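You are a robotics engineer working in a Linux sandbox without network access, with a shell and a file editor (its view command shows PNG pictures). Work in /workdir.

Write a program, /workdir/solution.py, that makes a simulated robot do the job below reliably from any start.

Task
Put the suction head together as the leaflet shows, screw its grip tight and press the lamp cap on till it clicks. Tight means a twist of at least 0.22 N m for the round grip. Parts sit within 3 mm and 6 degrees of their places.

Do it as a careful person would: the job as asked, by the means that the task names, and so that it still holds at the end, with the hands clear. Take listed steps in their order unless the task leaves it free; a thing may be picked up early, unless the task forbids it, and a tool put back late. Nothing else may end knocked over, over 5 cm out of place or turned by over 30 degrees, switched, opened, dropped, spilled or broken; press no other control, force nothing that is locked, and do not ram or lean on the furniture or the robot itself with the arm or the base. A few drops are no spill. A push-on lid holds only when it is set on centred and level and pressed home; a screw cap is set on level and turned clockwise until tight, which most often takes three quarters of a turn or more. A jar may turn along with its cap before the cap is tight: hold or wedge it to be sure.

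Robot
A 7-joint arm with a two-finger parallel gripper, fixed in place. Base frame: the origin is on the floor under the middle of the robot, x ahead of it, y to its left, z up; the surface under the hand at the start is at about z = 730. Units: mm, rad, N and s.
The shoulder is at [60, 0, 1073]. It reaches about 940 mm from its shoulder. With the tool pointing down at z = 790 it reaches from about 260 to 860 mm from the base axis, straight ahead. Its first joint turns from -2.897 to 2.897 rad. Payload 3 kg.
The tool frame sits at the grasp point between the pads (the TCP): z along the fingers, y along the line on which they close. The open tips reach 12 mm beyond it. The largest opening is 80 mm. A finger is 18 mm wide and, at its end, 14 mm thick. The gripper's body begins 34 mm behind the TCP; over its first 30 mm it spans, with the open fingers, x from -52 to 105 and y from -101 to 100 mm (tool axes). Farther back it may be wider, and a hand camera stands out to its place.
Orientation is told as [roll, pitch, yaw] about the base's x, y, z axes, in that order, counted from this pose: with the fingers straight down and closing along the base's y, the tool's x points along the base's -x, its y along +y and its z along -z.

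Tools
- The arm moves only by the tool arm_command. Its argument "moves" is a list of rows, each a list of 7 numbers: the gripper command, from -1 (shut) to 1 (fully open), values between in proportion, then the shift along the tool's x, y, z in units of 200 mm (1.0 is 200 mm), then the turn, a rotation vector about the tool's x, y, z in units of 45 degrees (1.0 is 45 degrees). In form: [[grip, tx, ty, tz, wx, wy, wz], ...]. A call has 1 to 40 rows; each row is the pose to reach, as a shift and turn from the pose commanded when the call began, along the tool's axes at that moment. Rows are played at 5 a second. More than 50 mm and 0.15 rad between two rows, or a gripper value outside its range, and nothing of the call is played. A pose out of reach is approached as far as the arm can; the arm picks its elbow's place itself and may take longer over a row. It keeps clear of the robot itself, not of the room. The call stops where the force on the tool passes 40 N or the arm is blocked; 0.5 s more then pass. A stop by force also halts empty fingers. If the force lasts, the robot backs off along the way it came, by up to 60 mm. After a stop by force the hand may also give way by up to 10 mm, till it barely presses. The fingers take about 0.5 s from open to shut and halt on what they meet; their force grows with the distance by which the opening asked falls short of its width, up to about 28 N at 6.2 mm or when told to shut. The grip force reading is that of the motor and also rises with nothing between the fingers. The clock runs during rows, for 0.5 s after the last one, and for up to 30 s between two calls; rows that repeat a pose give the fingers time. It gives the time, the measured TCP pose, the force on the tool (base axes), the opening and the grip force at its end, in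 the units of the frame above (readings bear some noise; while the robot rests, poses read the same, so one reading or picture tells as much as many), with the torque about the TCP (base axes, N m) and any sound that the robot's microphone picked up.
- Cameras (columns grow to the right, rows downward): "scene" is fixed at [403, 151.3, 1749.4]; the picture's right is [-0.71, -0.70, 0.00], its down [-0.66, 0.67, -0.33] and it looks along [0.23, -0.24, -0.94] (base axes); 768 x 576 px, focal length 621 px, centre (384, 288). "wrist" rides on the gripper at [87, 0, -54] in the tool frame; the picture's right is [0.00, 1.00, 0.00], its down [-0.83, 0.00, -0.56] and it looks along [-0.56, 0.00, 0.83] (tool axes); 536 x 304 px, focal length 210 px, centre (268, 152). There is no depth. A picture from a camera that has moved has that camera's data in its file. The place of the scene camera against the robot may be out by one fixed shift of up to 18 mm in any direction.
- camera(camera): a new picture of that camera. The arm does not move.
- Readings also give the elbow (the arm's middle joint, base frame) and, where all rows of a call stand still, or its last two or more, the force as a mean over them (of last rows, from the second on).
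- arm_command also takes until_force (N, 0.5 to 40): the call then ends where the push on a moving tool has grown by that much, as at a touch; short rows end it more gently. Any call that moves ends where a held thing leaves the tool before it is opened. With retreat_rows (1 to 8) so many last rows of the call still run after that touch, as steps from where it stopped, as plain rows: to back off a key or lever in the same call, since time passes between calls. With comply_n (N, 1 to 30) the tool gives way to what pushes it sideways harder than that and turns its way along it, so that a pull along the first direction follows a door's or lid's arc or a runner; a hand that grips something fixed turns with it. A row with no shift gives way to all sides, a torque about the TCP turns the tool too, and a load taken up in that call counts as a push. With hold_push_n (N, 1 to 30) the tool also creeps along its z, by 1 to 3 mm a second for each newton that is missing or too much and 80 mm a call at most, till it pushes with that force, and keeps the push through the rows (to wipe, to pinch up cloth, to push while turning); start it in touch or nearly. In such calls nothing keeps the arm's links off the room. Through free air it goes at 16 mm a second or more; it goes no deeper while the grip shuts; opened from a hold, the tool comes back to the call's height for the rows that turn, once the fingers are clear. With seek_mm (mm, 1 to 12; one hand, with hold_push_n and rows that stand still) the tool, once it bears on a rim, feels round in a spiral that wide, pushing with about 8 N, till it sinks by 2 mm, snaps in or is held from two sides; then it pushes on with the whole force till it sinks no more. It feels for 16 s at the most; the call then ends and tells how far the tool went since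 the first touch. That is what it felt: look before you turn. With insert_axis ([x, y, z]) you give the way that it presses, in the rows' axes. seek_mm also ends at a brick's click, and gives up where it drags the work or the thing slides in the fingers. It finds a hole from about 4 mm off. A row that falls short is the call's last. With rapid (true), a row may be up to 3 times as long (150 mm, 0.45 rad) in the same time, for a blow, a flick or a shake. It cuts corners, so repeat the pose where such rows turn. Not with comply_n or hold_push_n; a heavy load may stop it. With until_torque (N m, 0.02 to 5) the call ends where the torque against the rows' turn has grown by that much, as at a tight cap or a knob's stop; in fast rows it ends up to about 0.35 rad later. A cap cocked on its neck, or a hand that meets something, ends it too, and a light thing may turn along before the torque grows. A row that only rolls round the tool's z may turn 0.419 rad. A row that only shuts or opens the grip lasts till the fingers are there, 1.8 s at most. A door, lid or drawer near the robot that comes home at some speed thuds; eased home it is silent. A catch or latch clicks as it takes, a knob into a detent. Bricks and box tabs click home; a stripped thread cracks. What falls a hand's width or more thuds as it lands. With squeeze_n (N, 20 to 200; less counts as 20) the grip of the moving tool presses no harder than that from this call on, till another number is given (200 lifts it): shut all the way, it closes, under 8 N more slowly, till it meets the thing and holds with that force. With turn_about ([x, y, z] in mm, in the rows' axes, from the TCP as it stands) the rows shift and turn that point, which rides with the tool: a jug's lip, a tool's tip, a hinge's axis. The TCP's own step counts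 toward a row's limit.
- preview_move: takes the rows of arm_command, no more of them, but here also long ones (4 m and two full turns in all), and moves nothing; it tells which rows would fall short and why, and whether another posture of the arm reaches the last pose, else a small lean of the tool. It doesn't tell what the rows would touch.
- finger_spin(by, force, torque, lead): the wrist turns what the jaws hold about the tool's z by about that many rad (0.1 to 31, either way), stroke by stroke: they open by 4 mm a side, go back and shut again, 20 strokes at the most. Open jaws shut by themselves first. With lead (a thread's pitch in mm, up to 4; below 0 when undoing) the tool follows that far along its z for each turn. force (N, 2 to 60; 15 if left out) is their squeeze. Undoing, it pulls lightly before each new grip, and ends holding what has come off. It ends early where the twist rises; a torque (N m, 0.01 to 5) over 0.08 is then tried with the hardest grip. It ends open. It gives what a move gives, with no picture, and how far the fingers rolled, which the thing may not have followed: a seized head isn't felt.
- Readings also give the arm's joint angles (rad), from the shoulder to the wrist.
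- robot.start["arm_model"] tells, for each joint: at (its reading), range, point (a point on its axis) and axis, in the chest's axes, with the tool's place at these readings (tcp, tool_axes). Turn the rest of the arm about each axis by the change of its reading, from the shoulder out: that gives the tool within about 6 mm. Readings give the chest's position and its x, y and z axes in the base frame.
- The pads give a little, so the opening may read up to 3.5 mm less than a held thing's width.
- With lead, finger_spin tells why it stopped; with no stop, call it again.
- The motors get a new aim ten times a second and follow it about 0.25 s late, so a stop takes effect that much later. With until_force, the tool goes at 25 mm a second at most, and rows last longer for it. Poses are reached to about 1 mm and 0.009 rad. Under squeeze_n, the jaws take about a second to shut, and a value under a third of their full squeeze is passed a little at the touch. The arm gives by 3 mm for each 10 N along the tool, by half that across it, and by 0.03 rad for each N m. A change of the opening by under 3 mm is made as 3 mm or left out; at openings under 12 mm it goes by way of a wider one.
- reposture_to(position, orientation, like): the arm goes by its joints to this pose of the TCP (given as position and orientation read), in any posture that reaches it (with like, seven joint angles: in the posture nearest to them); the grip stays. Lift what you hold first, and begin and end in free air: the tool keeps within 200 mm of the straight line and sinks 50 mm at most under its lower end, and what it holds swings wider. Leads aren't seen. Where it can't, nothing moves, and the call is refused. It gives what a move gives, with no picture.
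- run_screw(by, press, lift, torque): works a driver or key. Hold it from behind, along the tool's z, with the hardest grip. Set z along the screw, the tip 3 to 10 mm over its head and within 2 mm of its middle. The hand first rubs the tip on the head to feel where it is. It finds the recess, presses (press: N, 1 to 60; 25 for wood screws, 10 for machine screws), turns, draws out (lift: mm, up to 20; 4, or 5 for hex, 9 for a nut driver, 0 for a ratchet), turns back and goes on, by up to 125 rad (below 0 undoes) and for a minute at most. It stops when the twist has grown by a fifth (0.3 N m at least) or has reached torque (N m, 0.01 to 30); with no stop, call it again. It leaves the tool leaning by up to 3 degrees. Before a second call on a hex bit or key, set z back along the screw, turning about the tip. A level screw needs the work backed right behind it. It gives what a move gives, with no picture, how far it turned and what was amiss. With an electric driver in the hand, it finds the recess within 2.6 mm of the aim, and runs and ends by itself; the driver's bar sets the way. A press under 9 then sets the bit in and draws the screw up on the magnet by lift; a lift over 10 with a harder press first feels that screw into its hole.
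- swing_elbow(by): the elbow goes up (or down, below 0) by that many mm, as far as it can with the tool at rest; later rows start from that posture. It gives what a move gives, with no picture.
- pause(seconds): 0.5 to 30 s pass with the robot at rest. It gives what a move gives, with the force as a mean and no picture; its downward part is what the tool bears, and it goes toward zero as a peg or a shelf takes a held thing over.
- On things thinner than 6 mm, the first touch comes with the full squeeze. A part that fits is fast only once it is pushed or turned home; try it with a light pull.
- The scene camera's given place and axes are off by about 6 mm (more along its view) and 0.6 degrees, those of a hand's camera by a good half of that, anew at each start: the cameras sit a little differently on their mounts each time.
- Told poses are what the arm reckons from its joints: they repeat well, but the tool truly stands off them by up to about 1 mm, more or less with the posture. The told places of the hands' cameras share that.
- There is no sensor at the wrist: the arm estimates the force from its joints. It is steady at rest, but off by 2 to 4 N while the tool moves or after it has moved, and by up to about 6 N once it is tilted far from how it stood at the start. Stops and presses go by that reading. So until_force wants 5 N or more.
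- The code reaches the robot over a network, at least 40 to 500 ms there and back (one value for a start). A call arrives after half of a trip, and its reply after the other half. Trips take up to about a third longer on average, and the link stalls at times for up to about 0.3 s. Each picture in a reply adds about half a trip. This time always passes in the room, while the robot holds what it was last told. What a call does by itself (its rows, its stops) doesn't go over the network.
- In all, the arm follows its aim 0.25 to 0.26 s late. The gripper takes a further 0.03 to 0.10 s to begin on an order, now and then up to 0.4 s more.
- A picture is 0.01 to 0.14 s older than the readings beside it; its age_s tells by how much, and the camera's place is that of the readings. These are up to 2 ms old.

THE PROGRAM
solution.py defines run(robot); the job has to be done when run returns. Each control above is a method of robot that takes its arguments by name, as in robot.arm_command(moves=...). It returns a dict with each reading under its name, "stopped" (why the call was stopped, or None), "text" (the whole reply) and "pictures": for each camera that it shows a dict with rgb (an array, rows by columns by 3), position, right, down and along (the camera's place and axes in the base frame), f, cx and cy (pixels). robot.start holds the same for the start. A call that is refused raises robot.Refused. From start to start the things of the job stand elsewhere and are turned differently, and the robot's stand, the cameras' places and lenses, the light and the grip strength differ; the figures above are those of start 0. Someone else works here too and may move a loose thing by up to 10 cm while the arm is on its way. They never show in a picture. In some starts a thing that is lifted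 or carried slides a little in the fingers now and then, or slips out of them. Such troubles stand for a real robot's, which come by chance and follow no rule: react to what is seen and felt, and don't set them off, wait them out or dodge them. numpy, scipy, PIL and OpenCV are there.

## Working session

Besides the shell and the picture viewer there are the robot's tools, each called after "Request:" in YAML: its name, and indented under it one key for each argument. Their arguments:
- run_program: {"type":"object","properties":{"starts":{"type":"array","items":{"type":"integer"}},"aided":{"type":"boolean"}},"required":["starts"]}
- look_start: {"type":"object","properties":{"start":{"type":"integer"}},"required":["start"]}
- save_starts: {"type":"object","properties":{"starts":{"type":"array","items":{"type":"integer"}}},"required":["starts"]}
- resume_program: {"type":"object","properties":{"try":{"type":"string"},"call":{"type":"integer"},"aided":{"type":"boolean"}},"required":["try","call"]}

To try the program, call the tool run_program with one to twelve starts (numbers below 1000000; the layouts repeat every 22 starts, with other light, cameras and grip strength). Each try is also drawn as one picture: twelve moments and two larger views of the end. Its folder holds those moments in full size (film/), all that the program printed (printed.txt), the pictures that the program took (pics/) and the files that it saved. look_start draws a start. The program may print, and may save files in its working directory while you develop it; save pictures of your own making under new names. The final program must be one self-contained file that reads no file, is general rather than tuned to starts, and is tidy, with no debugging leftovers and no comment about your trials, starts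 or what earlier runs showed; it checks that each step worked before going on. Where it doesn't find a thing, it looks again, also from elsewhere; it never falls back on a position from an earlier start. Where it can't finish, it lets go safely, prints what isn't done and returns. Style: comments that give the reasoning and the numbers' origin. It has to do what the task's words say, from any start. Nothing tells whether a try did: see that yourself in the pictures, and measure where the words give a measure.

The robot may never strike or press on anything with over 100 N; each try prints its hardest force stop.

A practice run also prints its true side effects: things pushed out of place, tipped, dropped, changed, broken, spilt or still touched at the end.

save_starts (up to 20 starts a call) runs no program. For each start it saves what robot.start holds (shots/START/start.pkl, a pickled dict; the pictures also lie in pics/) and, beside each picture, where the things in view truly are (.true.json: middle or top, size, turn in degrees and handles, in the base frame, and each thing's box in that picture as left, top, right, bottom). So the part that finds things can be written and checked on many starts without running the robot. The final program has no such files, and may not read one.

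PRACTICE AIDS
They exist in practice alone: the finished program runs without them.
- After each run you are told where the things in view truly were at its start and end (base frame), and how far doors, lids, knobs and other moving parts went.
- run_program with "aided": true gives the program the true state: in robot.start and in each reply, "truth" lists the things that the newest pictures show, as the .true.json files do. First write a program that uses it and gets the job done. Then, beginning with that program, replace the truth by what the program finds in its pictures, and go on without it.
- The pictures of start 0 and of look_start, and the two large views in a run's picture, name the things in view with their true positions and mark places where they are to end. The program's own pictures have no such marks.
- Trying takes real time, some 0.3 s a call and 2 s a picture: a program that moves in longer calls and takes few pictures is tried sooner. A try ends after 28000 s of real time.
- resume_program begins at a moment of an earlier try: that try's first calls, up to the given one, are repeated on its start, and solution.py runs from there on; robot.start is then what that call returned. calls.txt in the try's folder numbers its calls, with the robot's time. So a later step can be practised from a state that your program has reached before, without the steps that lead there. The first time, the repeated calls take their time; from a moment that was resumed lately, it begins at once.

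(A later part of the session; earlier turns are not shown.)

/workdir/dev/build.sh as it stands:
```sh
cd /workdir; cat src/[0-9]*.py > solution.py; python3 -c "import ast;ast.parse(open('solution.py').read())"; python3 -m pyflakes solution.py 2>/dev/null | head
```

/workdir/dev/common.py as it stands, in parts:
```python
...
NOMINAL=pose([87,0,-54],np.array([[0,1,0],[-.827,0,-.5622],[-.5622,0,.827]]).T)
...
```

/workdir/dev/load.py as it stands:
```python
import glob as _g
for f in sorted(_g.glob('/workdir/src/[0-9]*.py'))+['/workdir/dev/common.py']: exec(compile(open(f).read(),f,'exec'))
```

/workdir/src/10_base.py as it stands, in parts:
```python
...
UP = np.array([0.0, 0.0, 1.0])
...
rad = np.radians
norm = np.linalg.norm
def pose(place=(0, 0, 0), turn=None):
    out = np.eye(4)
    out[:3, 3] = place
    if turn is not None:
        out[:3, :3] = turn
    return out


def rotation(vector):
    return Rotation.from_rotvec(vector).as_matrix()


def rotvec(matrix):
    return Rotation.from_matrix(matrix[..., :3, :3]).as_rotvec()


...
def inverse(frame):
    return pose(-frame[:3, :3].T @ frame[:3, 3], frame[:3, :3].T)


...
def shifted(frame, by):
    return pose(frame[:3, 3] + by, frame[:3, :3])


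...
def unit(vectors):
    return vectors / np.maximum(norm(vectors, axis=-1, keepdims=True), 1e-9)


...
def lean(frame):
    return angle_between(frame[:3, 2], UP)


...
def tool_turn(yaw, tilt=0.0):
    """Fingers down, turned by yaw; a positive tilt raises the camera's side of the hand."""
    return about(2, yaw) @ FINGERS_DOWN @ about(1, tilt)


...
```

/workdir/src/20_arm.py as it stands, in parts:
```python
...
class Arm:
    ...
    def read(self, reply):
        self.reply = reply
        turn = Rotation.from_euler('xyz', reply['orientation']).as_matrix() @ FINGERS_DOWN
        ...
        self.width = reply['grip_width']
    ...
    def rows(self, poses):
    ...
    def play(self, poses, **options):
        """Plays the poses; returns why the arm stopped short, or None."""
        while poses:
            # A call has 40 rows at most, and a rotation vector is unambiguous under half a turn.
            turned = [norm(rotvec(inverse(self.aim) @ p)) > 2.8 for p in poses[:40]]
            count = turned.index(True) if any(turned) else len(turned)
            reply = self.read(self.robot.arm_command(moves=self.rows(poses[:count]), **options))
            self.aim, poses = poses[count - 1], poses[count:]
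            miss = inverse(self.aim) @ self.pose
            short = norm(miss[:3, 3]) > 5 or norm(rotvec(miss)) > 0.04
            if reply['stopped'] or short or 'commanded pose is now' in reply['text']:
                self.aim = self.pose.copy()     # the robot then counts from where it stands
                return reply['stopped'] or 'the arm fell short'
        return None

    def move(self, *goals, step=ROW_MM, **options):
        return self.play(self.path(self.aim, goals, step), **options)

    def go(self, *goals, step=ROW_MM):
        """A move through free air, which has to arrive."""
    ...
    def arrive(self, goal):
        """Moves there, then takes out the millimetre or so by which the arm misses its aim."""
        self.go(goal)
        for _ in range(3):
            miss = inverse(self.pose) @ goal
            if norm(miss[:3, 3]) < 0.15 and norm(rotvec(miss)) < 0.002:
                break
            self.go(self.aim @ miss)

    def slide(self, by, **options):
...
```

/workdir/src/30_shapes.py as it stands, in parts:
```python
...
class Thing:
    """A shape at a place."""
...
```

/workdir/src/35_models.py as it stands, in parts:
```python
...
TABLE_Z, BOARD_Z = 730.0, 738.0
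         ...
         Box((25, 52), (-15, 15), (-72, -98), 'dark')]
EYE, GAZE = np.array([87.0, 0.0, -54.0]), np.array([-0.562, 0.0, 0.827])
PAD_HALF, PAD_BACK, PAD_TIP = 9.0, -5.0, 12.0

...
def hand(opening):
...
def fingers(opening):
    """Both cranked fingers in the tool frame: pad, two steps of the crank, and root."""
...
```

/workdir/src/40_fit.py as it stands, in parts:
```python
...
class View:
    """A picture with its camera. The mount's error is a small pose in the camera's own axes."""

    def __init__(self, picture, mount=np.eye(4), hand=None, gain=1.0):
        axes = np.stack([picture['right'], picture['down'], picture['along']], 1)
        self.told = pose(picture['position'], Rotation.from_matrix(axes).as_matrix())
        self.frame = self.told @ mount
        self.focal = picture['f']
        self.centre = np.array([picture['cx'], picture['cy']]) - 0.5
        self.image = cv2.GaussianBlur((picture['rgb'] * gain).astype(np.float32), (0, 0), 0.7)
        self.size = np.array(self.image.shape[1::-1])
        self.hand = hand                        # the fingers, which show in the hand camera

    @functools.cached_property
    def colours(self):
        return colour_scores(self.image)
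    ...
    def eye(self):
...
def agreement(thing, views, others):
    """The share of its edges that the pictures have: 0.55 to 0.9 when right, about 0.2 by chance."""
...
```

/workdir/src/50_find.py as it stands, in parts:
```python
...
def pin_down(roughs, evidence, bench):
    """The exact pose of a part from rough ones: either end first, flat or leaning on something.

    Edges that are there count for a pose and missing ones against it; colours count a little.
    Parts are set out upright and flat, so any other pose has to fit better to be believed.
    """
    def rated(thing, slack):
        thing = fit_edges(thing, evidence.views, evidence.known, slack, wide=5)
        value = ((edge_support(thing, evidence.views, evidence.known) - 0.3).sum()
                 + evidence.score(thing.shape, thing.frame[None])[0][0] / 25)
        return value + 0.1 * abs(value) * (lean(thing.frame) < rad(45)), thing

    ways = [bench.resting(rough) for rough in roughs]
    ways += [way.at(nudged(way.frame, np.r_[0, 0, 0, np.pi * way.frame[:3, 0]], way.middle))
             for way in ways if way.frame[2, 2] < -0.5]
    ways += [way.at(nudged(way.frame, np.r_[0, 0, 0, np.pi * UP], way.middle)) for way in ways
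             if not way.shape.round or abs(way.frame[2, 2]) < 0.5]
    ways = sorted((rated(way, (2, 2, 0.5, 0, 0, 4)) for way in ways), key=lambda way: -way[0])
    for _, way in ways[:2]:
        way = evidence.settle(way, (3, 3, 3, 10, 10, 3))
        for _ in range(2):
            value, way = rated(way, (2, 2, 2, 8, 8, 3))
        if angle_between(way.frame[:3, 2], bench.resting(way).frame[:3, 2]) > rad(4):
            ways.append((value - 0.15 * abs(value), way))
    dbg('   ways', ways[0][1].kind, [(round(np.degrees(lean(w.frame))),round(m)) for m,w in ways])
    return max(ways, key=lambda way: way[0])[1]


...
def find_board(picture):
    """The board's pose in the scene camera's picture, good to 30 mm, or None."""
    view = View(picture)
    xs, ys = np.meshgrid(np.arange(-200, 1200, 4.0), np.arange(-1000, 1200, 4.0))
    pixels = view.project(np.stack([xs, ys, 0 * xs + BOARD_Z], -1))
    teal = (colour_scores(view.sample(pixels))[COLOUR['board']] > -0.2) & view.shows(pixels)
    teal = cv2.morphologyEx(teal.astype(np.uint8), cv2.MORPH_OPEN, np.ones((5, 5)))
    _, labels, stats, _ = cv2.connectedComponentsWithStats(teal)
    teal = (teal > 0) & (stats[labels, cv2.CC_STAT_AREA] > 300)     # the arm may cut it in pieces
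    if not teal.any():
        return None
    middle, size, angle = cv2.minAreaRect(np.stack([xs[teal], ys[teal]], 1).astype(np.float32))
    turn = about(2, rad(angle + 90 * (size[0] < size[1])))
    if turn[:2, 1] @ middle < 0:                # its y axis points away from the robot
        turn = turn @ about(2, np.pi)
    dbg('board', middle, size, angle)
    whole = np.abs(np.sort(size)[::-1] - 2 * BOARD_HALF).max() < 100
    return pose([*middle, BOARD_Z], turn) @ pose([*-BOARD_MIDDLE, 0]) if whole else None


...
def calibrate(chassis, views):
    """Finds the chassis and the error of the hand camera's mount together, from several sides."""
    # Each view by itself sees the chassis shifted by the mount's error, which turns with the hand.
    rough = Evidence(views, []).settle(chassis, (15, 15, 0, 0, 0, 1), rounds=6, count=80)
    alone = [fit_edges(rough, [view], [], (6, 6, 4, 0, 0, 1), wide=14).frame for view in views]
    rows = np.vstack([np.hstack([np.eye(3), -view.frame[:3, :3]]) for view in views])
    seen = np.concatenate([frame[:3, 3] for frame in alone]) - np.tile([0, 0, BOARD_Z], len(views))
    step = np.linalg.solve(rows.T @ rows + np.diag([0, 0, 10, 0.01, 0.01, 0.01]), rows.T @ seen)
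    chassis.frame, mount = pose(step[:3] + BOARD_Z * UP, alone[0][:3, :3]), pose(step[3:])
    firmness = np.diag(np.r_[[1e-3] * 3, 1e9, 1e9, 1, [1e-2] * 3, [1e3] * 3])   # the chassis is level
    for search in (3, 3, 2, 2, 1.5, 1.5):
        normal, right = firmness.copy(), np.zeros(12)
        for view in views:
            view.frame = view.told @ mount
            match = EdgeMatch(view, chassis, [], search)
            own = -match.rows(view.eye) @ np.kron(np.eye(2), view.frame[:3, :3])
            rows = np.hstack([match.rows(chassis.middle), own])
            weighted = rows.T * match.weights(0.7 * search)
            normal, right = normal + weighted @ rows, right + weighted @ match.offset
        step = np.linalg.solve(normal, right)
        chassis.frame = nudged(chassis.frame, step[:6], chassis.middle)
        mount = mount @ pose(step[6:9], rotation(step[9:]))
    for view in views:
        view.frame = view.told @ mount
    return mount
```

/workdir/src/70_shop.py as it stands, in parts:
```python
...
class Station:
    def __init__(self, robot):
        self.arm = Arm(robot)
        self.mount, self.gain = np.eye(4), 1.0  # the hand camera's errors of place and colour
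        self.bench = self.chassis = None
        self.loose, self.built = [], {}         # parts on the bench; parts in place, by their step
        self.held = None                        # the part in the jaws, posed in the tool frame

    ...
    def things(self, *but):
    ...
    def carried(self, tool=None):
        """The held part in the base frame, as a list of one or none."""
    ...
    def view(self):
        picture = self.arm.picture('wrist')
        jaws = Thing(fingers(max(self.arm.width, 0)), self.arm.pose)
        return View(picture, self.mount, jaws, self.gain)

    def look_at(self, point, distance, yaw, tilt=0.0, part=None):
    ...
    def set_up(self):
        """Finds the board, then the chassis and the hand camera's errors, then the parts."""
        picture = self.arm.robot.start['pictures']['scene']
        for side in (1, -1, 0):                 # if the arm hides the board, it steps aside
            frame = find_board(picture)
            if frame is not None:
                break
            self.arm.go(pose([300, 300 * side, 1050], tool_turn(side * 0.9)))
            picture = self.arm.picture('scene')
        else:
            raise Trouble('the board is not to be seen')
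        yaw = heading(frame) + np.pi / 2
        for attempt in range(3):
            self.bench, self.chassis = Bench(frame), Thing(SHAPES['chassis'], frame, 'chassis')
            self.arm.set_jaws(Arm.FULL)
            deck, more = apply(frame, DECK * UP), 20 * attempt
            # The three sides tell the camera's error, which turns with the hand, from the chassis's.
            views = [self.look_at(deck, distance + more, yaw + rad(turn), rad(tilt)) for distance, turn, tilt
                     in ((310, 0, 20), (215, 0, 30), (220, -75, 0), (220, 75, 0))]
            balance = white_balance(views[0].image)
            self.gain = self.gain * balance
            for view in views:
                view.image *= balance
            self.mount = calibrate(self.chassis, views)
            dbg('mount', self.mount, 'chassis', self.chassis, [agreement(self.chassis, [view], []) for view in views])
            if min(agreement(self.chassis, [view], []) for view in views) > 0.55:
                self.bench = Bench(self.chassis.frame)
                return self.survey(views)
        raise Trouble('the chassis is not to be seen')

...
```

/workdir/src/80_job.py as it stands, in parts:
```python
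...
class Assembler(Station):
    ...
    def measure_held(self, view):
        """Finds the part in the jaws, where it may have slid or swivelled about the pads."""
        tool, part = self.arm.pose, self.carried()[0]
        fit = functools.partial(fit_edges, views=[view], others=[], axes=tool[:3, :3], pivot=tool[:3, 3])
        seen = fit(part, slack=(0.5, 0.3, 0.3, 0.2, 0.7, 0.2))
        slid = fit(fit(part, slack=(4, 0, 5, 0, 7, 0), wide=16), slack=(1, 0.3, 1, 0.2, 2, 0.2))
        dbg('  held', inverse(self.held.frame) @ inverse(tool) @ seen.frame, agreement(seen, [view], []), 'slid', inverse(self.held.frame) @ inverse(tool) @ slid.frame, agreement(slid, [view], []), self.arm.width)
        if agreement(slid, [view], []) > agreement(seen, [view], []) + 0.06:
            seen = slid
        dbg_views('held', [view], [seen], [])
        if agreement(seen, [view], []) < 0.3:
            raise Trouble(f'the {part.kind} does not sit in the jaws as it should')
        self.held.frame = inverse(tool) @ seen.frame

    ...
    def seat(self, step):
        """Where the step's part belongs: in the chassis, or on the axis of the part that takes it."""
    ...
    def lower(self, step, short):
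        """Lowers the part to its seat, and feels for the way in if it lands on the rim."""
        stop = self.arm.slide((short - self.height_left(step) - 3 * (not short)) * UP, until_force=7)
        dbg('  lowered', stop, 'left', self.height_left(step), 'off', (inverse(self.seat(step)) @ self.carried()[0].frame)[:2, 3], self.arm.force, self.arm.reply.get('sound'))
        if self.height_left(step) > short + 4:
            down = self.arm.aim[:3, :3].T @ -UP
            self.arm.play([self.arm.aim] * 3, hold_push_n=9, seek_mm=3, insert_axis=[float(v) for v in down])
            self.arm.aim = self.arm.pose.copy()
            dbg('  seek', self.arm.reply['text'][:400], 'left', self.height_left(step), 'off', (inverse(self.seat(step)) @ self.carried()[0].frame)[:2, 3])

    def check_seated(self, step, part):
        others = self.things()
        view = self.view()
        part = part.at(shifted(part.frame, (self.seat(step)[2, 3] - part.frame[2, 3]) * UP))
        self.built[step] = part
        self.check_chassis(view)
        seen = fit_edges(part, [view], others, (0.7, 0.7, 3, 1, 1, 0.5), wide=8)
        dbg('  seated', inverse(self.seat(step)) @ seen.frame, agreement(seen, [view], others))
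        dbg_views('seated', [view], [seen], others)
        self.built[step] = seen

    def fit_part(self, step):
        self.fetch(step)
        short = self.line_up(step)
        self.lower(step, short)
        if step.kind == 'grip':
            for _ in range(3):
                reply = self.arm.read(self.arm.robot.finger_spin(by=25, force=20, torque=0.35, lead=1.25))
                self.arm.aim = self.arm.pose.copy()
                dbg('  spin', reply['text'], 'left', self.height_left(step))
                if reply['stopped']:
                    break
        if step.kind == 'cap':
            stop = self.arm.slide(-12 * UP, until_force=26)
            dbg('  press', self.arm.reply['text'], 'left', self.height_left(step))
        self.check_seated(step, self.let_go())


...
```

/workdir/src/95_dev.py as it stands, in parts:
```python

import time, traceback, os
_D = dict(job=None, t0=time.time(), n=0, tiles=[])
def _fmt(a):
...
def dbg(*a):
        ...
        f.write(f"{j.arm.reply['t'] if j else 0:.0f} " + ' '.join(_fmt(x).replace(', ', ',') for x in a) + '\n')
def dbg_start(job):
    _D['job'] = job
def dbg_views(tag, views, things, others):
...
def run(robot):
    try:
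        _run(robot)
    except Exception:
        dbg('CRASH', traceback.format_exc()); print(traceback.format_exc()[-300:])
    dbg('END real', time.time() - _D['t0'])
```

```bash
cd /workdir; cat > /tmp/a.py <<'E'
exec(open('/workdir/dev/load.py').read())
from scipy.optimize import least_squares
for r in ('010_start1','010_start3'):
    L=pickle.load(open(f'runs/{r}/log.pkl','rb'))
    cams=[l for l in L if l[0]=='cam']
    def res(x,out=False):
        o=[]
        for l in cams:
            P=l[2]@NOMINAL@pose(x[:3],rotation(x[3:6])); p=P[:3,3]+x[6:9]; R=rotation(x[9:])@P[:3,:3]
            o.append(np.r_[l[3][:3,3]-p,100*rotvec(l[3][:3,:3]@R.T)])
        return np.array(o) if out else np.ravel(o)
    s=least_squares(res,np.zeros(12)); print(r,'cam-frame',s.x[:3].round(2),(s.x[3:6]*1e3).round(1),'base',s.x[6:9].round(2),(s.x[9:]*1e3).round(1)); print(res(s.x,True).round(2))
    if r.endswith('1'):
      g=pose([640,0,930],tool_turn(.7,.1))
      for l in L:
        if l[0]!='cam': print(l[0],(l[1]-g)[:3,3].round(2),(l[2]-l[1])[:3,3].round(2),(rotvec(inverse(g)@l[1])*1e3).round(1),(rotvec(inverse(l[1])@l[2])*1e3).round(1))
E
python3 /tmp/a.py
```

```text
010_start1 cam-frame [0.02 0.01 0.61] [-0.1  0.3 -0.2] base [1.66 1.11 1.27] [-1.9  0.5 -0.4]
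[[ 0.08  0.27 -0.07  0.03 -0.02  0.02]
 [-0.02 -0.03 -0.27  0.05 -0.05  0.  ]
 [ 0.1  -0.09  0.43 -0.04 -0.02  0.01]
 [-0.12  0.05  0.25 -0.01  0.05  0.03]
 [-0.12  0.04  0.07 -0.01 -0.05 -0.07]
 [ 0.05  0.26 -0.23  0.01  0.   -0.07]
 [ 0.12 -0.12 -0.03 -0.04  0.06  0.11]
 [ 0.05 -0.02 -0.11 -0.04 -0.07 -0.07]
 [-0.05 -0.21 -0.01  0.03  0.04  0.03]
 [-0.07 -0.07 -0.02 -0.03 -0.02 -0.  ]
 [-0.01 -0.08 -0.    0.05  0.09 -0.01]]
withz [0. 0. 0.] [0.1 0.4 0. ] [0. 0. 0.] [ 2.2 -6.  -2. ]
withz [0.15 0.   5.  ] [-0.25  0.6   0.2 ] [0. 0. 0.] [ 2.2 -6.  -2. ]
withz [0.3 0.  0. ] [-0.2  0.5  0.1] [0. 0. 0.] [ 2.2 -6.  -2. ]
withz [0.45 0.   5.  ] [-0.35  0.3   0.  ] [0. 0. 0.] [ 2.2 -6.  -2. ]
withz [0.6 0.  0. ] [-0.1  0.3  0.1] [0. 0. 0.] [ 2.2 -6.  -2. ]
withz [0.75 0.   5.  ] [-0.55  0.4   0.3 ] [0. 0. 0.] [ 2.2 -6.  -2. ]
withz [0.9 0.  0. ] [-0.3  0.2 -0.3] [0. 0. 0.] [ 2.2 -6.  -2. ]
withz [1.05 0.   5.  ] [-0.55 -0.   -0.2 ] [0. 0. 0.] [ 2.2 -6.  -2. ]
withz [1.2 0.  0. ] [-0.1  0.3  0.3] [0. 0. 0.] [ 2.2 -6.  -2. ]
withz [1.35 0.   5.  ] [-0.65  0.1   0.2 ] [0. 0. 0.] [ 2.2 -6.  -2. ]
withz [1.5 0.  0. ] [-0.7 -0.1 -0.3] [0. 0. 0.] [ 2.2 -6.  -2. ]
withz [1.65 0.   5.  ] [-0.15  0.1  -0.3 ] [0. 0. 0.] [ 2.2 -6.  -2. ]
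alone [0. 0. 0.] [ 0.   0.4 -0.2] [0. 0. 0.] [ 2.2 -6.  -2. ]
alone [0.15 0.   0.  ] [-0.15  0.4  -0.1 ] [0. 0. 0.] [ 2.2 -6.  -2. ]
alone [0.3 0.  0. ] [-0.3  0.4 -0.1] [0. 0. 0.] [ 2.2 -6.  -2. ]
alone [0.45 0.   0.  ] [-0.45  0.4  -0.1 ] [0. 0. 0.] [ 2.2 -6.  -2. ]
alone [0.6 0.  0. ] [-0.6  0.4 -0.1] [0. 0. 0.] [ 2.2 -6.  -2. ]
alone [0.75 0.   0.  ] [ 0.05 -0.2  -0.2 ] [0. 0. 0.] [ 2.2 -6.  -2. ]
alone [0.9 0.  0. ] [ 0.  -0.1 -0.1] [0. 0. 0.] [ 2.2 -6.  -2. ]
alone [1.05 0.   0.  ] [-0.15 -0.1  -0.1 ] [0. 0. 0.] [ 2.2 -6.  -2. ]
alone [1.2 0.  0. ] [-0.3 -0.1 -0.1] [0. 0. 0.] [ 2.2 -6.  -2. ]
alone [1.35 0.   0.  ] [-0.45 -0.1  -0.1 ] [0. 0. 0.] [ 2.2 -6.  -2. ]
alone [1.5 0.  0. ] [-0.3  0.1 -0.1] [0. 0. 0.] [ 2.2 -6.  -2. ]
alone [1.65 0.   0.  ] [-0.45  0.1   0.  ] [0. 0. 0.] [ 2.2 -6.  -2. ]
away [0. 0. 0.] [-0.1 -0.4 -0.1] [0. 0. 0.] [ 2. -6.  0.]
away [0.15 0.   0.  ] [0.15 0.1  0.  ] [0. 0. 0.] [ 2. -6.  0.]
away [0.3 0.  0. ] [-0.4  0.4  0.3] [0. 0. 0.] [ 2. -6.  0.]
away [0.45 0.   0.  ] [-0.25  0.2  -0.5 ] [0. 0. 0.] [ 2. -6.  0.]
away [0.6 0.  0. ] [-0.3  0.4  0.2] [0. 0. 0.] [ 2. -6.  0.]
away [0.75 0.   0.  ] [-0.45 -0.1  -0.1 ] [0. 0. 0.] [ 2. -6.  0.]
away [0.9 0.  0. ] [-0.3  0.4  0.2] [0. 0. 0.] [ 2. -6.  0.]
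away [1.05 0.   0.  ] [-0.15 -0.3  -0.1 ] [0. 0. 0.] [ 2. -6.  0.]
away [1.2 0.  0. ] [ 0.   0.1 -0.1] [0. 0. 0.] [ 2. -6.  0.]
away [1.35 0.   0.  ] [-0.15 -0.1  -0.1 ] [0. 0. 0.] [ 2. -6.  0.]
rotz [0. 0. 0.] [-0.2 -0.4 -0.1] [0. 0. 0.] [ 2.2 -6.  -2. ]
rotz [0. 0. 0.] [-0.1 -0.1 -0.3] [ 1.5 -0.  50. ] [-5.4 -0.8 -1.2]
rotz [0. 0. 0.] [-0.1 -0.1 -0.2] [ 3. -0.  0.] [ 0. -0. -0.]
rotz [0. 0. 0.] [-0.1 -0.1 -0.1] [ 4.5 -0.1 50. ] [ 2.8 -1.7 -3.2]
rotz [0. 0. 0.] [-0.3  0.1  0. ] [ 6.  0. -0.] [ 1.2 -1.  -2. ]
rotz [0. 0. 0.] [-0.3  0.1  0.2] [ 7.5 -0.2 50. ] [ 3.2 -3.5  2.8]
rotz [0. 0. 0.] [-0.3  0.1 -0.1] [ 9. -0. -0.] [-3.8 -0.  -2. ]
rotz [0. 0. 0.] [-0.3  0.1  0.1] [10.5 -0.3 50. ] [-1.2 -3.4 -3.2]
rotz [0. 0. 0.] [-0.3  0.2  0.1] [12.  0. -0.] [ 2.  -4.   0.1]
rotz [0. 0. 0.] [-0.3  0.2  0. ] [13.5 -0.3 50. ] [-4.4 -3.2 -1.2]
rotaway [0. 0. 0.] [ 0.2  0.3 -0.4] [0. 0. 0.] [ 4. -1.  0.]
rotaway [0. 0. 0.] [-0.1 -0.  -0.2] [ 1.5  0.  -0. ] [ 2.7 -0.  -2. ]
rotaway [0. 0. 0.] [-0.1  0.1 -0.1] [ 3. -0.  0.] [ 6.  1. -0.]
rotaway [0. 0. 0.] [-0.2 -0.  -0.2] [ 4.5 -0.  -0. ] [3. 0. 5.]
rotaway [0. 0. 0.] [ 0.2  0.2 -0.3] [ 6.  0. -0.] [ 3.1 -1.  -1. ]
rotaway [0. 0. 0.] [-0.1 -0.1  0.5] [7.5 0.  0. ] [ 4.3 -2.   2. ]
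rotaway [0. 0. 0.] [-0.3 -0.   0.2] [ 9. -0. -0.] [ 3.1 -2.  -1. ]
rotaway [0. 0. 0.] [ 0.1 -0.3  0.2] [10.5 -0.  -0. ] [ 1.5  1.  -0. ]
rotaway [0. 0. 0.] [ 0.4 -0.2  0. ] [12.  0. -0.] [ 1.8 -1.   2. ]
rotaway [0. 0. 0.] [ 0.3 -0.4  0.1] [13.5  0.   0. ] [0.3 3.  1.9]
force [ 0.15  0.   -8.  ] [-0.65 -0.2  -0.3 ] [0. 0. 0.] [ 4. -2.  0.]
force [  0.3   0.  -16. ] [-0.4  0.2  0. ] [0. 0. 0.] [ 4. -4.  0.]
force [  0.45   0.   -24.  ] [-0.65  0.2   0.  ] [0. 0. 0.] [ 4. -2.  0.]
force [  0.6   0.  -32. ] [ 0.3 -0.3  0.2] [0. 0. 0.] [ 4. -4.  0.]
force [  0.75   0.   -40.  ] [ 0.05 -0.    0.1 ] [0. 0. 0.] [ 4. -2.  0.]
force [  0.9   0.  -48. ] [ 0.1 -0.2 -0.1] [0. 0. 0.] [ 4. -4.  0.]
010_start3 cam-frame [-0.05  0.1   0.71] [ 0.   0.  -0.2] base [ 1.18 -0.75  1.  ] [-2.3 -0.3 -0.7]
[[ 0.04  0.   -0.07  0.05 -0.03 -0.04]
 [ 0.14  0.   -0.17 -0.02 -0.08 -0.03]
 [ 0.03  0.05  0.06 -0.   -0.08 -0.04]
 [-0.08 -0.09  0.11 -0.05  0.07  0.03]
 [-0.04 -0.22 -0.07  0.09  0.04  0.04]
 [-0.16 -0.14 -0.09  0.02 -0.09  0.03]
 [ 0.04  0.2  -0.08 -0.03  0.06 -0.07]
 [-0.17 -0.11  0.05 -0.01  0.07 -0.07]
 [ 0.25  0.09 -0.05 -0.04  0.02  0.12]
 [ 0.01  0.27  0.15 -0.02  0.   -0.01]
 [-0.07 -0.04  0.16  0.02  0.02  0.05]]
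```

```bash
cd /workdir; python3 - <<'E'
import re
def sub(f,a,b,n=1):
    s=open(f).read(); assert a in s,(f,a); open(f,'w').write(s.replace(a,b) if n==0 else s.replace(a,b,n))
sub('src/20_arm.py','''        """Moves there, then takes out the millimetre or so by which the arm misses its aim."""
        self.go(goal)
        for _ in range(3):
            miss = inverse(self.pose) @ goal
            if norm(miss[:3, 3]) < 0.15 and norm(rotvec(miss)) < 0.002:
                break
            self.go(self.aim @ miss)
''','''        """Moves there as exactly as the motors can: their aim goes in steps of 0.8 mm and 0.009 rad."""
        for _ in range(4):
            self.go(goal)
            miss = inverse(goal) @ self.pose
            if np.abs(miss[:3, 3]).max() < 0.45 and np.abs(rotvec(miss)).max() < 0.0065:
                break
            # Part of the miss is that rounding, so only part of it is put down to the aim.
            self.aim = goal @ pose(0.65 * miss[:3, 3], rotation(0.65 * rotvec(miss)))
''')
sub('src/20_arm.py','''            reply = self.read(self.robot.arm_command(moves=self.rows(poses[:count]), **options))
            self.aim, poses = poses[count - 1], poses[count:]
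            miss = inverse(self.aim) @ self.pose
            short = norm(miss[:3, 3]) > 5 or norm(rotvec(miss)) > 0.04
            if reply['stopped'] or short or 'commanded pose is now' in reply['text']:
                self.aim = self.pose.copy()     # the robot then counts from where it stands
                return reply['stopped'] or 'the arm fell short'
''','''            reply = self.read(self.robot.arm_command(moves=self.rows(poses[:count]), **options))
            start, self.aim, poses = self.aim, poses[count - 1], poses[count:]
            miss = inverse(self.aim) @ self.pose
            if "lies on the row's line" in reply['text']:
                line = unit((self.aim - start)[:3, 3])
                self.aim = shifted(self.aim, line * (line @ (self.pose - self.aim)[:3, 3]))
                return reply['stopped']
            short = norm(miss[:3, 3]) > 5 or norm(rotvec(miss)) > 0.04
            if reply['stopped'] or short or 'commanded pose is now' in reply['text']:
                self.aim = self.pose.copy()     # the robot then counts from where it stands
                return reply['stopped'] or 'the arm fell short'
''')
sub('src/40_fit.py','''    """A picture with its camera. The mount's error is a small pose in the camera's own axes."""

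    def __init__(self, picture, mount=np.eye(4), hand=None, gain=1.0):
        axes = np.stack([picture['right'], picture['down'], picture['along']], 1)
        self.told = pose(picture['position'], Rotation.from_matrix(axes).as_matrix())
        self.frame = self.told @ mount
''','''    """A picture with its camera's pose, whose axes point right, down and along the view."""

    def __init__(self, picture, frame, hand=None, gain=1.0):
        self.frame = frame
''')
sub('src/35_models.py','''EYE, GAZE = np.array([87.0, 0.0, -54.0]), np.array([-0.562, 0.0, 0.827])
''','''EYE, GAZE = np.array([87.0, 0.0, -54.0]), unit(np.array([-0.562, 0.0, 0.827]))
CAMERA = pose(EYE, np.stack([[0, 1, 0], np.cross(GAZE, [0, 1, 0]), GAZE], 1))
''')
sub('src/50_find.py','''    view = View(picture)
''','''    axes = np.stack([picture['right'], picture['down'], picture['along']], 1)
    view = View(picture, pose(picture['position'], axes))
''')
sub('src/50_find.py','''    """Finds the chassis and the error of the hand camera's mount together, from several sides."""
''','''    """Finds the chassis and the hand camera's pose in the tool frame together, from several sides."""
''')
sub('src/50_find.py','''    chassis.frame, mount = pose(step[:3] + BOARD_Z * UP, alone[0][:3, :3]), pose(step[3:])
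''','''    chassis.frame = pose(step[:3] + BOARD_Z * UP, alone[0][:3, :3])
    mount = inverse(views[0].hand.frame) @ views[0].frame @ pose(step[3:])
''')
sub('src/50_find.py','view.told @ mount','view.hand.frame @ mount',0)
sub('src/70_shop.py','''        self.mount, self.gain = np.eye(4), 1.0  # the hand camera's errors of place and colour
''','''        self.mount, self.gain = CAMERA, 1.0     # the hand camera's true pose, and its colour cast
''')
sub('src/70_shop.py','''        picture = self.arm.picture('wrist')
        jaws = Thing(fingers(max(self.arm.width, 0)), self.arm.pose)
        return View(picture, self.mount, jaws, self.gain)
''','''        """The place told with a picture is off by about 2 mm, so it is reckoned from the tool's."""
        picture = self.arm.picture('wrist')
        dbg_record(picture)
        jaws = Thing(fingers(max(self.arm.width, 0)), self.arm.pose)
        return View(picture, self.arm.pose @ self.mount, jaws, self.gain)
''')
sub('src/70_shop.py',"dbg('mount', self.mount,","dbg('mount', inverse(CAMERA) @ self.mount,")
sub('src/80_job.py','''        tool, part = self.arm.pose, self.carried()[0]
        fit = functools.partial(fit_edges, views=[view], others=[], axes=tool[:3, :3], pivot=tool[:3, 3])
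        seen = fit(part, slack=(0.5, 0.3, 0.3, 0.2, 0.7, 0.2))
        slid = fit(fit(part, slack=(4, 0, 5, 0, 7, 0), wide=16), slack=(1, 0.3, 1, 0.2, 2, 0.2))
        dbg('  held', inverse(self.held.frame) @ inverse(tool) @ seen.frame, agreement(seen, [view], []), 'slid', inverse(self.held.frame) @ inverse(tool) @ slid.frame, agreement(slid, [view], []), self.arm.width)
        if agreement(slid, [view], []) > agreement(seen, [view], []) + 0.06:
            seen = slid
        dbg_views('held', [view], [seen], [])
        if agreement(seen, [view], []) < 0.3:
''','''        tool, part, others = self.arm.pose, self.carried()[0], self.things()
        fit = functools.partial(fit_edges, views=[view], others=others, axes=tool[:3, :3], pivot=tool[:3, 3])
        seen = fit(part, slack=(0.1, 0.05, 0.03, 0.02, 0.1, 0.02))
        slid = fit(fit(part, slack=(3, 0, 4, 0, 5, 0), wide=16), slack=(1, 0.05, 1, 0.02, 2, 0.02))
        dbg('  held', dbg_change(part, seen, tool), agreement(seen, [view], others), 'slid', dbg_change(part, slid, tool), agreement(slid, [view], others), self.arm.width)
        if agreement(slid, [view], others) > agreement(seen, [view], others) + 0.12:
            seen = slid
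        dbg_views('held', [view], [seen], others)
        if agreement(seen, [view], others) < 0.25:
''')
sub('src/80_job.py',"dbg('  lowered', stop, 'left'","dbg('  lowered', bool(stop), 'left'")
sub('src/80_job.py',"self.arm.reply['text'][:400], 'left'","dbg_text(self.arm.reply), 'left'")
sub('src/80_job.py',"dbg('  spin', reply['text'], 'left'","dbg('  spin', dbg_text(reply), reply['ft_torque'], 'left'")
sub('src/80_job.py',"dbg('  press', self.arm.reply['text'], 'left'","dbg('  press', dbg_text(self.arm.reply), 'left'")
sub('src/80_job.py',"dbg('  seated', inverse(self.seat(step)) @ seen.frame,","dbg('  seated', (inverse(self.seat(step)) @ seen.frame)[:3, 3], np.degrees(lean(seen.frame)),")
sub('src/50_find.py',"    dbg('   ways', ways[0][1].kind, [(round(np.degrees(lean(w.frame))),round(m)) for m,w in ways])\n","")
sub('src/95_dev.py','''def dbg_start(job):''','''def dbg_change(a, b, tool):
    A, B = inverse(tool) @ a.frame, inverse(tool) @ b.frame
    return _fmt((B - A)[:3, 3]) + 'r' + _fmt(np.degrees(rotvec(B @ inverse(A))).round(1))
def dbg_text(r):
    skip = ('t:', 'position', 'orientation', 'force', 'ft_torque', 'grip_width', 'grasp_force', 'joint', 'elbow', 'chest')
    return ' | '.join(l for l in r['text'].split('\\n') if not l.startswith(skip))
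def dbg_record(picture):
    j = _D['job']
    pack = lambda ts: [(t.kind, t.frame.copy()) for t in ts]
    _D['views'].append(dict(t=j.arm.reply['t'], tool=j.arm.pose.copy(), width=j.arm.width, mount=j.mount, gain=j.gain, things=pack(j.things()), held=pack(j.carried()), key=picture['position']))
def dbg_start(job):''')
sub('src/95_dev.py',"tiles=[])","views=[])")
sub('src/95_dev.py',"import time, traceback, os","import time, traceback, os, pickle")
sub('src/95_dev.py',"    dbg('END real'","    pickle.dump(_D['views'], open('views.pkl', 'wb'))\n    dbg('END real'")
sub('src/95_dev.py',"print(traceback.format_exc()[-300:])","print(traceback.format_exc()[-100:])")
E
sh dev/build.sh
```

```text
(no output)
```

Request:
run_program:
  starts: [0,4,5]

```text
start 0: the program ran to its end; ended at 802 s after 557 calls; force stops 0; side effects: none; picture: runs/011_start0/film.png
truly, at the start (base frame, mm): dust cup middle [535.0, 56.0, 759.0], turned 57.0 degrees; filter cartridge middle [681.0, 282.0, 765.0], turned 26.0 degrees; motor mount middle [584.0, 136.0, 752.0], turned 156.0 degrees; fan motor middle [812.0, 268.0, 766.0], turned 143.0 degrees; impeller middle [609.0, 329.0, 744.0], turned 69.0 degrees; battery cell middle [560.0, -88.0, 770.0], turned -90.0 degrees; battery cell middle [547.0, -213.0, 770.0], turned 21.0 degrees; battery cell middle [551.0, -363.0, 770.0], turned 33.0 degrees; battery cell middle [584.0, -321.0, 770.0], turned 39.0 degrees; battery cell middle [635.0, -443.0, 770.0], turned -173.0 degrees; contact bar middle [519.0, -265.0, 744.0], turned 176.0 degrees; end panel middle [752.0, 220.0, 780.0], turned -90.0 degrees; end panel middle [752.0, 160.0, 780.0], turned -90.0 degrees; head cover middle [765.0, -70.0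, 775.0], turned -90.0 degrees; round grip middle [716.0, -300.0, 764.0], turned -122.0 degrees; lamp cap middle [507.0, -117.0, 744.0], turned 15.0 degrees
truly, at the end (base frame, mm): end panel middle [638.0, -168.0, 790.0], turned -90.0 degrees; end panel middle [639.0, 67.0, 790.0], turned 90.0 degrees; head cover middle [639.0, -51.0, 799.0], turned -90.0 degrees; round grip middle [638.0, -37.0, 856.0], turned -118.0 degrees; lamp cap middle [639.0, -126.0, 837.0], turned 47.0 degrees; suction head chassis middle [638.0, -50.0, 793.0], turned -90.0 degrees; suction head kit board middle [660.0, -50.0, 742.0], turned -90.0 degrees; suction head leaflet middle [943.0, -120.0, 863.0], turned -90.0 degrees

start 4: the program ran to its end; ended at 782 s after 574 calls; force stops 0; side effects: none; picture: runs/011_start4/film.png
truly, at the start (base frame, mm): dust cup middle [421.0, 395.0, 759.0], turned 68.0 degrees; filter cartridge middle [345.0, 666.0, 765.0], turned -31.0 degrees; motor mount middle [290.0, 643.0, 752.0], turned -45.0 degrees; fan motor middle [371.0, 718.0, 766.0], turned 79.0 degrees; impeller middle [318.0, 544.0, 744.0], turned 20.0 degrees; battery cell middle [503.0, 261.0, 763.0], turned -53.0 degrees; battery cell middle [725.0, 190.0, 770.0], turned -22.0 degrees; battery cell middle [714.0, 249.0, 770.0], turned -45.0 degrees; battery cell middle [704.0, 107.0, 770.0], turned -71.0 degrees; battery cell middle [814.0, 134.0, 770.0], turned -93.0 degrees; contact bar middle [593.0, 206.0, 744.0], turned -16.0 degrees; end panel middle [447.0, 687.0, 780.0], turned -45.0 degrees; end panel middle [489.0, 645.0, 780.0], turned -45.0 degrees; head cover middle [634.0, 528.0, 775.0], turned -30.0 degrees; round grip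 middle [781.0, 415.0, 764.0], turned 120.0 degrees; lamp cap middle [653.0, 247.0, 744.0], turned -2.0 degrees
truly, at the end (base frame, mm): end panel middle [642.0, 334.0, 790.0], turned -45.0 degrees; end panel middle [474.0, 500.0, 790.0], turned 136.0 degrees; head cover middle [557.0, 418.0, 799.0], turned -45.0 degrees; round grip middle [549.0, 426.0, 860.0], turned -119.0 degrees; lamp cap middle [610.0, 365.0, 837.0], turned 11.0 degrees; suction head chassis middle [558.0, 417.0, 793.0], turned -45.0 degrees; suction head kit board middle [573.0, 431.0, 742.0], turned -45.0 degrees; suction head leaflet middle [838.0, 570.0, 863.0], turned -45.0 degrees

start 5: the program ran to its end; ended at 141 s after 104 calls; force stops 0; side effects: none; picture: runs/011_start5/film.png
truly, at the start (base frame, mm): dust cup middle [335.0, 448.0, 759.0], turned 145.0 degrees; filter cartridge middle [358.0, 680.0, 765.0], turned 8.0 degrees; motor mount middle [223.0, 594.0, 752.0], turned -44.0 degrees; fan motor middle [297.0, 802.0, 766.0], turned 97.0 degrees; impeller middle [176.0, 726.0, 744.0], turned 82.0 degrees; battery cell middle [727.0, 235.0, 770.0], turned -61.0 degrees; battery cell middle [412.0, 376.0, 770.0], turned -165.0 degrees; battery cell middle [537.0, 330.0, 770.0], turned -134.0 degrees; battery cell middle [623.0, 316.0, 770.0], turned 135.0 degrees; battery cell middle [813.0, 157.0, 763.0], turned -49.0 degrees; contact bar middle [589.0, 257.0, 744.0], turned -33.0 degrees; end panel middle [376.0, 758.0, 780.0], turned -45.0 degrees; end panel middle [419.0, 716.0, 780.0], turned -45.0 degrees; head cover middle [590.0, 562.0, 775.0], turned -45.0 degrees; round grip middle [744.0, 437.0, 764.0], turned 118.0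 degrees; lamp cap middle [661.0, 281.0, 744.0], turned 79.0 degrees
truly, at the end (base frame, mm): dust cup middle [427.0, 549.0, 773.0], turned 158.0 degrees; filter cartridge middle [358.0, 680.0, 765.0], turned 8.0 degrees; motor mount middle [459.0, 517.0, 766.0], turned -32.0 degrees; fan motor middle [297.0, 802.0, 766.0], turned 97.0 degrees; impeller middle [176.0, 726.0, 744.0], turned 82.0 degrees; battery cell middle [727.0, 235.0, 770.0], turned -61.0 degrees; battery cell middle [412.0, 376.0, 770.0], turned -165.0 degrees; battery cell middle [537.0, 330.0, 770.0], turned -134.0 degrees; battery cell middle [623.0, 316.0, 770.0], turned 135.0 degrees; battery cell middle [813.0, 157.0, 763.0], turned -49.0 degrees; contact bar middle [589.0, 257.0, 744.0], turned -33.0 degrees; end panel middle [376.0, 758.0, 780.0], turned -45.0 degrees; end panel middle [419.0, 716.0, 780.0], turned -45.0 degrees; head cover middle [590.0, 562.0, 775.0], turned -45.0 degrees; round grip middle [744.0, 437.0, 764.0], turned 118.0 degrees; lamp cap middle [661.0, 281.0, 744.0], turned 79.0 degrees
raise Trouble(f'the {step.kind} cannot be reached')
<run_path>.Trouble: the motor cannot be reached
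```

```bash
cd /workdir; grep -v -e ' find ' -e 'before grip' runs/011_start0/log.txt | cut -c1-420 | sed -e 's/  */ /g' | grep -v -e ' held ' -e ' chassis '
```

```text
0 board [674.0,-48.0] [832.0,316.0] 90.00
37 STEP mount -41.00
65 grasp mount@[584.2,136.6,751.1]/0 pitch 7.50 at [0.0,0.0,32.5] opening 56 yaw 45.02
89 grasp mount@[657.4,161.4,751.5]/0 pitch 7.50 at [0.0,0.0,32.5] opening 56 yaw 36.73
105 width 37.10 38 27.90 [-1.1,0.0,-0.9]
106 seating yaw 75.09 short 0 gap 1.65
115 lowered True left -0.87 off [-0.43,0.13] [-0.2,-0.4,0.3] None
117 seated [-0.07,0.33,-0.61] 0.45 0.85
117 STEP cup -87.00
127 grasp cup@[535.1,56.3,758.5]/0 pitch 0.00 at [0.0,0.0,36.5] opening 60 yaw 32.40
138 width 41.60 42 28.10 [0.2,1.4,0.0]
140 seating yaw 59.94 short 0 gap 6.17
150 lowered True left -0.16 off [-0.27,0.64] [-0.3,1.1,1.0] None
153 seated [-0.41,0.21,-0.92] 0.52 0.84
153 STEP motor -41.00
162 grasp motor@[811.7,268.3,765.5]/0 pitch 7.50 at [0.0,0.0,40.5] opening 48 yaw 187.11
179 width 29.30 30 28.30 [0.1,0.9,0.1]
180 seating yaw 59.99 short 0 gap 2.82
193 lowered True left 0.23 off [-0.42,0.35] [-0.5,1.2,1.1] None
196 seated [-0.73,0.59,0.28] 0.61 0.78
196 STEP filter -87.00
205 grasp filter@[680.6,282.2,765.3]/0 pitch 0.00 at [0.0,0.0,55.5] opening 53 yaw 88.88
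214 width 33.70 35 28.10 [1.6,1.2,0.5]
216 seating yaw 44.91 short 0 gap 5.08
225 lowered True left 0.55 off [0.07,0.31] [-0.9,1.4,0.7] None
227 seated [0.02,0.81,-0.04] 0.19 0.80
227 STEP impeller -41.00
236 grasp impeller@[608.9,329.5,744.3]/0 pitch 0.00 at [0.0,0.0,13.5] opening 58 yaw 54.94
245 width 37.80 40 27.90 [0.8,1.4,0.2]
247 seating yaw 89.86 short 0 gap 3.75
256 lowered True left 0.83 off [-0.35,0.18] [1.0,0.7,0.9] None
259 seated [0.26,0.31,1.16] 0.51 0.88
259 STEP cell 8.00
269 grasp cell@[560.0,-87.5,770.1]/0 pitch -7.50 at [0.0,0.0,56.0] opening 36 yaw 25.11
284 width 17.50 18 27.70 [0.4,0.3,0.6]
285 seating yaw 89.62 short 0 gap 2.33
298 lowered True left -0.10 off [-0.78,0.2] [1.1,2.4,1.2] None
301 seated [-1.17,1.05,-0.19] 1.68 0.74
301 STEP cell 29.00
312 grasp cell@[546.9,-212.5,770.2]/0 pitch 0.00 at [0.0,0.0,56.0] opening 36 yaw 11.14
324 width 17.30 18 28.20 [-0.8,1.5,-1.1]
326 seating yaw -90.07 short 0 gap 8.69
338 lowered True left -0.17 off [1.01,0.44] [-0.9,1.5,0.5] None
341 seated [1.11,0.65,-0.83] 0.14 0.73
341 STEP cell 50.00
349 grasp cell@[584.0,-320.9,769.7]/0 pitch 0.00 at [0.0,0.0,56.0] opening 36 yaw 11.51
357 width 17.30 18 27.80 [0.3,-0.9,0.4]
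359 seating yaw 90.06 short 0 gap 5.54
372 lowered False left 0.25 off [-0.96,0.57] [0.9,3.5,6.0] None
375 seated [-1.44,1.21,-1.03] 1.44 0.75
375 STEP cell 71.00
387 grasp cell@[551.1,-362.7,770.1]/0 pitch 0.00 at [0.0,0.0,56.0] opening 36 yaw -0.33
395 width 17.30 18 28.10 [-0.9,0.3,1.1]
397 seating yaw 90.01 short 0 gap 9.33
406 lowered True left -0.16 off [0.08,0.5] [0.9,0.2,-0.8] None
409 seated [0.42,0.38,0.42] 0.30 0.75
409 STEP cell 92.00
421 grasp cell@[635.3,-442.7,769.6]/0 pitch 0.00 at [0.0,0.0,56.0] opening 36 yaw -11.50
430 width 17.30 18 28.00 [0.0,1.3,-0.1]
432 seating yaw 90.07 short 0 gap 7.42
444 lowered True left 1.02 off [-0.12,0.07] [0.7,0.1,-1.2] None
447 seated [-0.91,1.21,-0.79] 1.32 0.75
447 STEP bar 50.00
458 grasp bar@[519.1,-264.8,744.3]/0 pitch 0.00 at [0.0,0.0,13.5] opening 45 yaw -4.15
470 width 26.50 27 28.30 [-0.5,0.4,-1.0]
472 seating yaw 89.90 short 0 gap 8.94
482 lowered True left 2.76 off [0.31,0.45] [-0.3,1.8,-0.1] None
485 seated [0.7,0.2,3.52] 0.31 0.87
485 STEP panel -118.00
495 grasp panel@[751.8,160.4,779.9]/0 pitch 0.00 at [0.0,0.0,72.5] opening 76 yaw 89.84
506 width 57.60 58 28.20 [-0.4,-0.2,-0.8]
508 seating yaw -90.04 short 0 gap 15
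519 lowered True left 2.77 off [0.33,0.41] [-0.2,0.2,0.8] None
522 seated [0.78,0.64,2.81] 0.65 0.72
522 STEP panel 118.00
530 grasp panel@[751.7,220.6,780.0]/0 pitch 0.00 at [0.0,0.0,72.5] opening 76 yaw 89.84
539 width 57.60 58 27.80 [1.3,1.6,1.4]
541 seating yaw 89.98 short 0 gap 15
552 lowered True left 2.73 off [0.31,-0.65] [1.6,-0.2,0.7] None
554 seated [-0.49,-0.41,2.93] 0.85 0.73
554 STEP cover 0
565 grasp cover@[764.7,-69.0,775.7]/0 pitch 0.00 at [0.0,0.0,62.5] opening 76 yaw 89.89
578 width 58.00 58 28.30 [0.9,0.4,0.0]
580 seating yaw 89.96 short 0 gap 10.58
593 lowered True left 0.13 off [-0.11,0.22] [-1.6,0.2,-1.7] None
595 seated [-0.39,0.62,0.47] 0.23 0.92
595 STEP grip -13.00
606 grasp grip@[716.2,-299.6,763.3]/0 pitch 0.00 at [0.0,0.0,44.5] opening 54 yaw 3.97
617 width 35.50 36 27.80 [0.2,1.7,0.8]
619 seating yaw 29.66 short 0 gap 15
627 lowered True left 4.13 off [-0.5,1.1] [-0.3,0.6,0.7] None
644 seek mean force: [0.78,0.84,5.75] | the tool went since the first touch: [-1.4,-0.6,-0.2] left 4.23 off [0.47,-0.31]
708 spin mean force: [-1.37,1.18,-1.63] | fingers rolled: 18.675 | strokes: 7 [0.4,0.02,-0.01] left 0.43
763 spin mean force: [0.69,1.02,-1.43] | fingers rolled: 6.772 | strokes: 6 | stopped: the twist at the wrist rose to the torque asked for [0.09,0.07,-0.02] left -0.37
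765 seated [-0.01,0.4,-0.55] 0.42 0.63
765 STEP cap 75.00
775 grasp cap@[506.6,-116.6,744.3]/0 pitch 0.00 at [0.0,0.0,17.5] opening 34 yaw 8.78
785 width 14.90 16 28.10 [0.2,-0.5,-0.2]
788 seating yaw 30.00 short 0 gap 6.80
794 lowered True left 4.42 off [-0.45,0.15] [1.5,0.4,-0.4] None
797 press left -6.04
800 seated [-1.23,4.11,-3.09] 0.33 0.63
802 END real 1241.57
```

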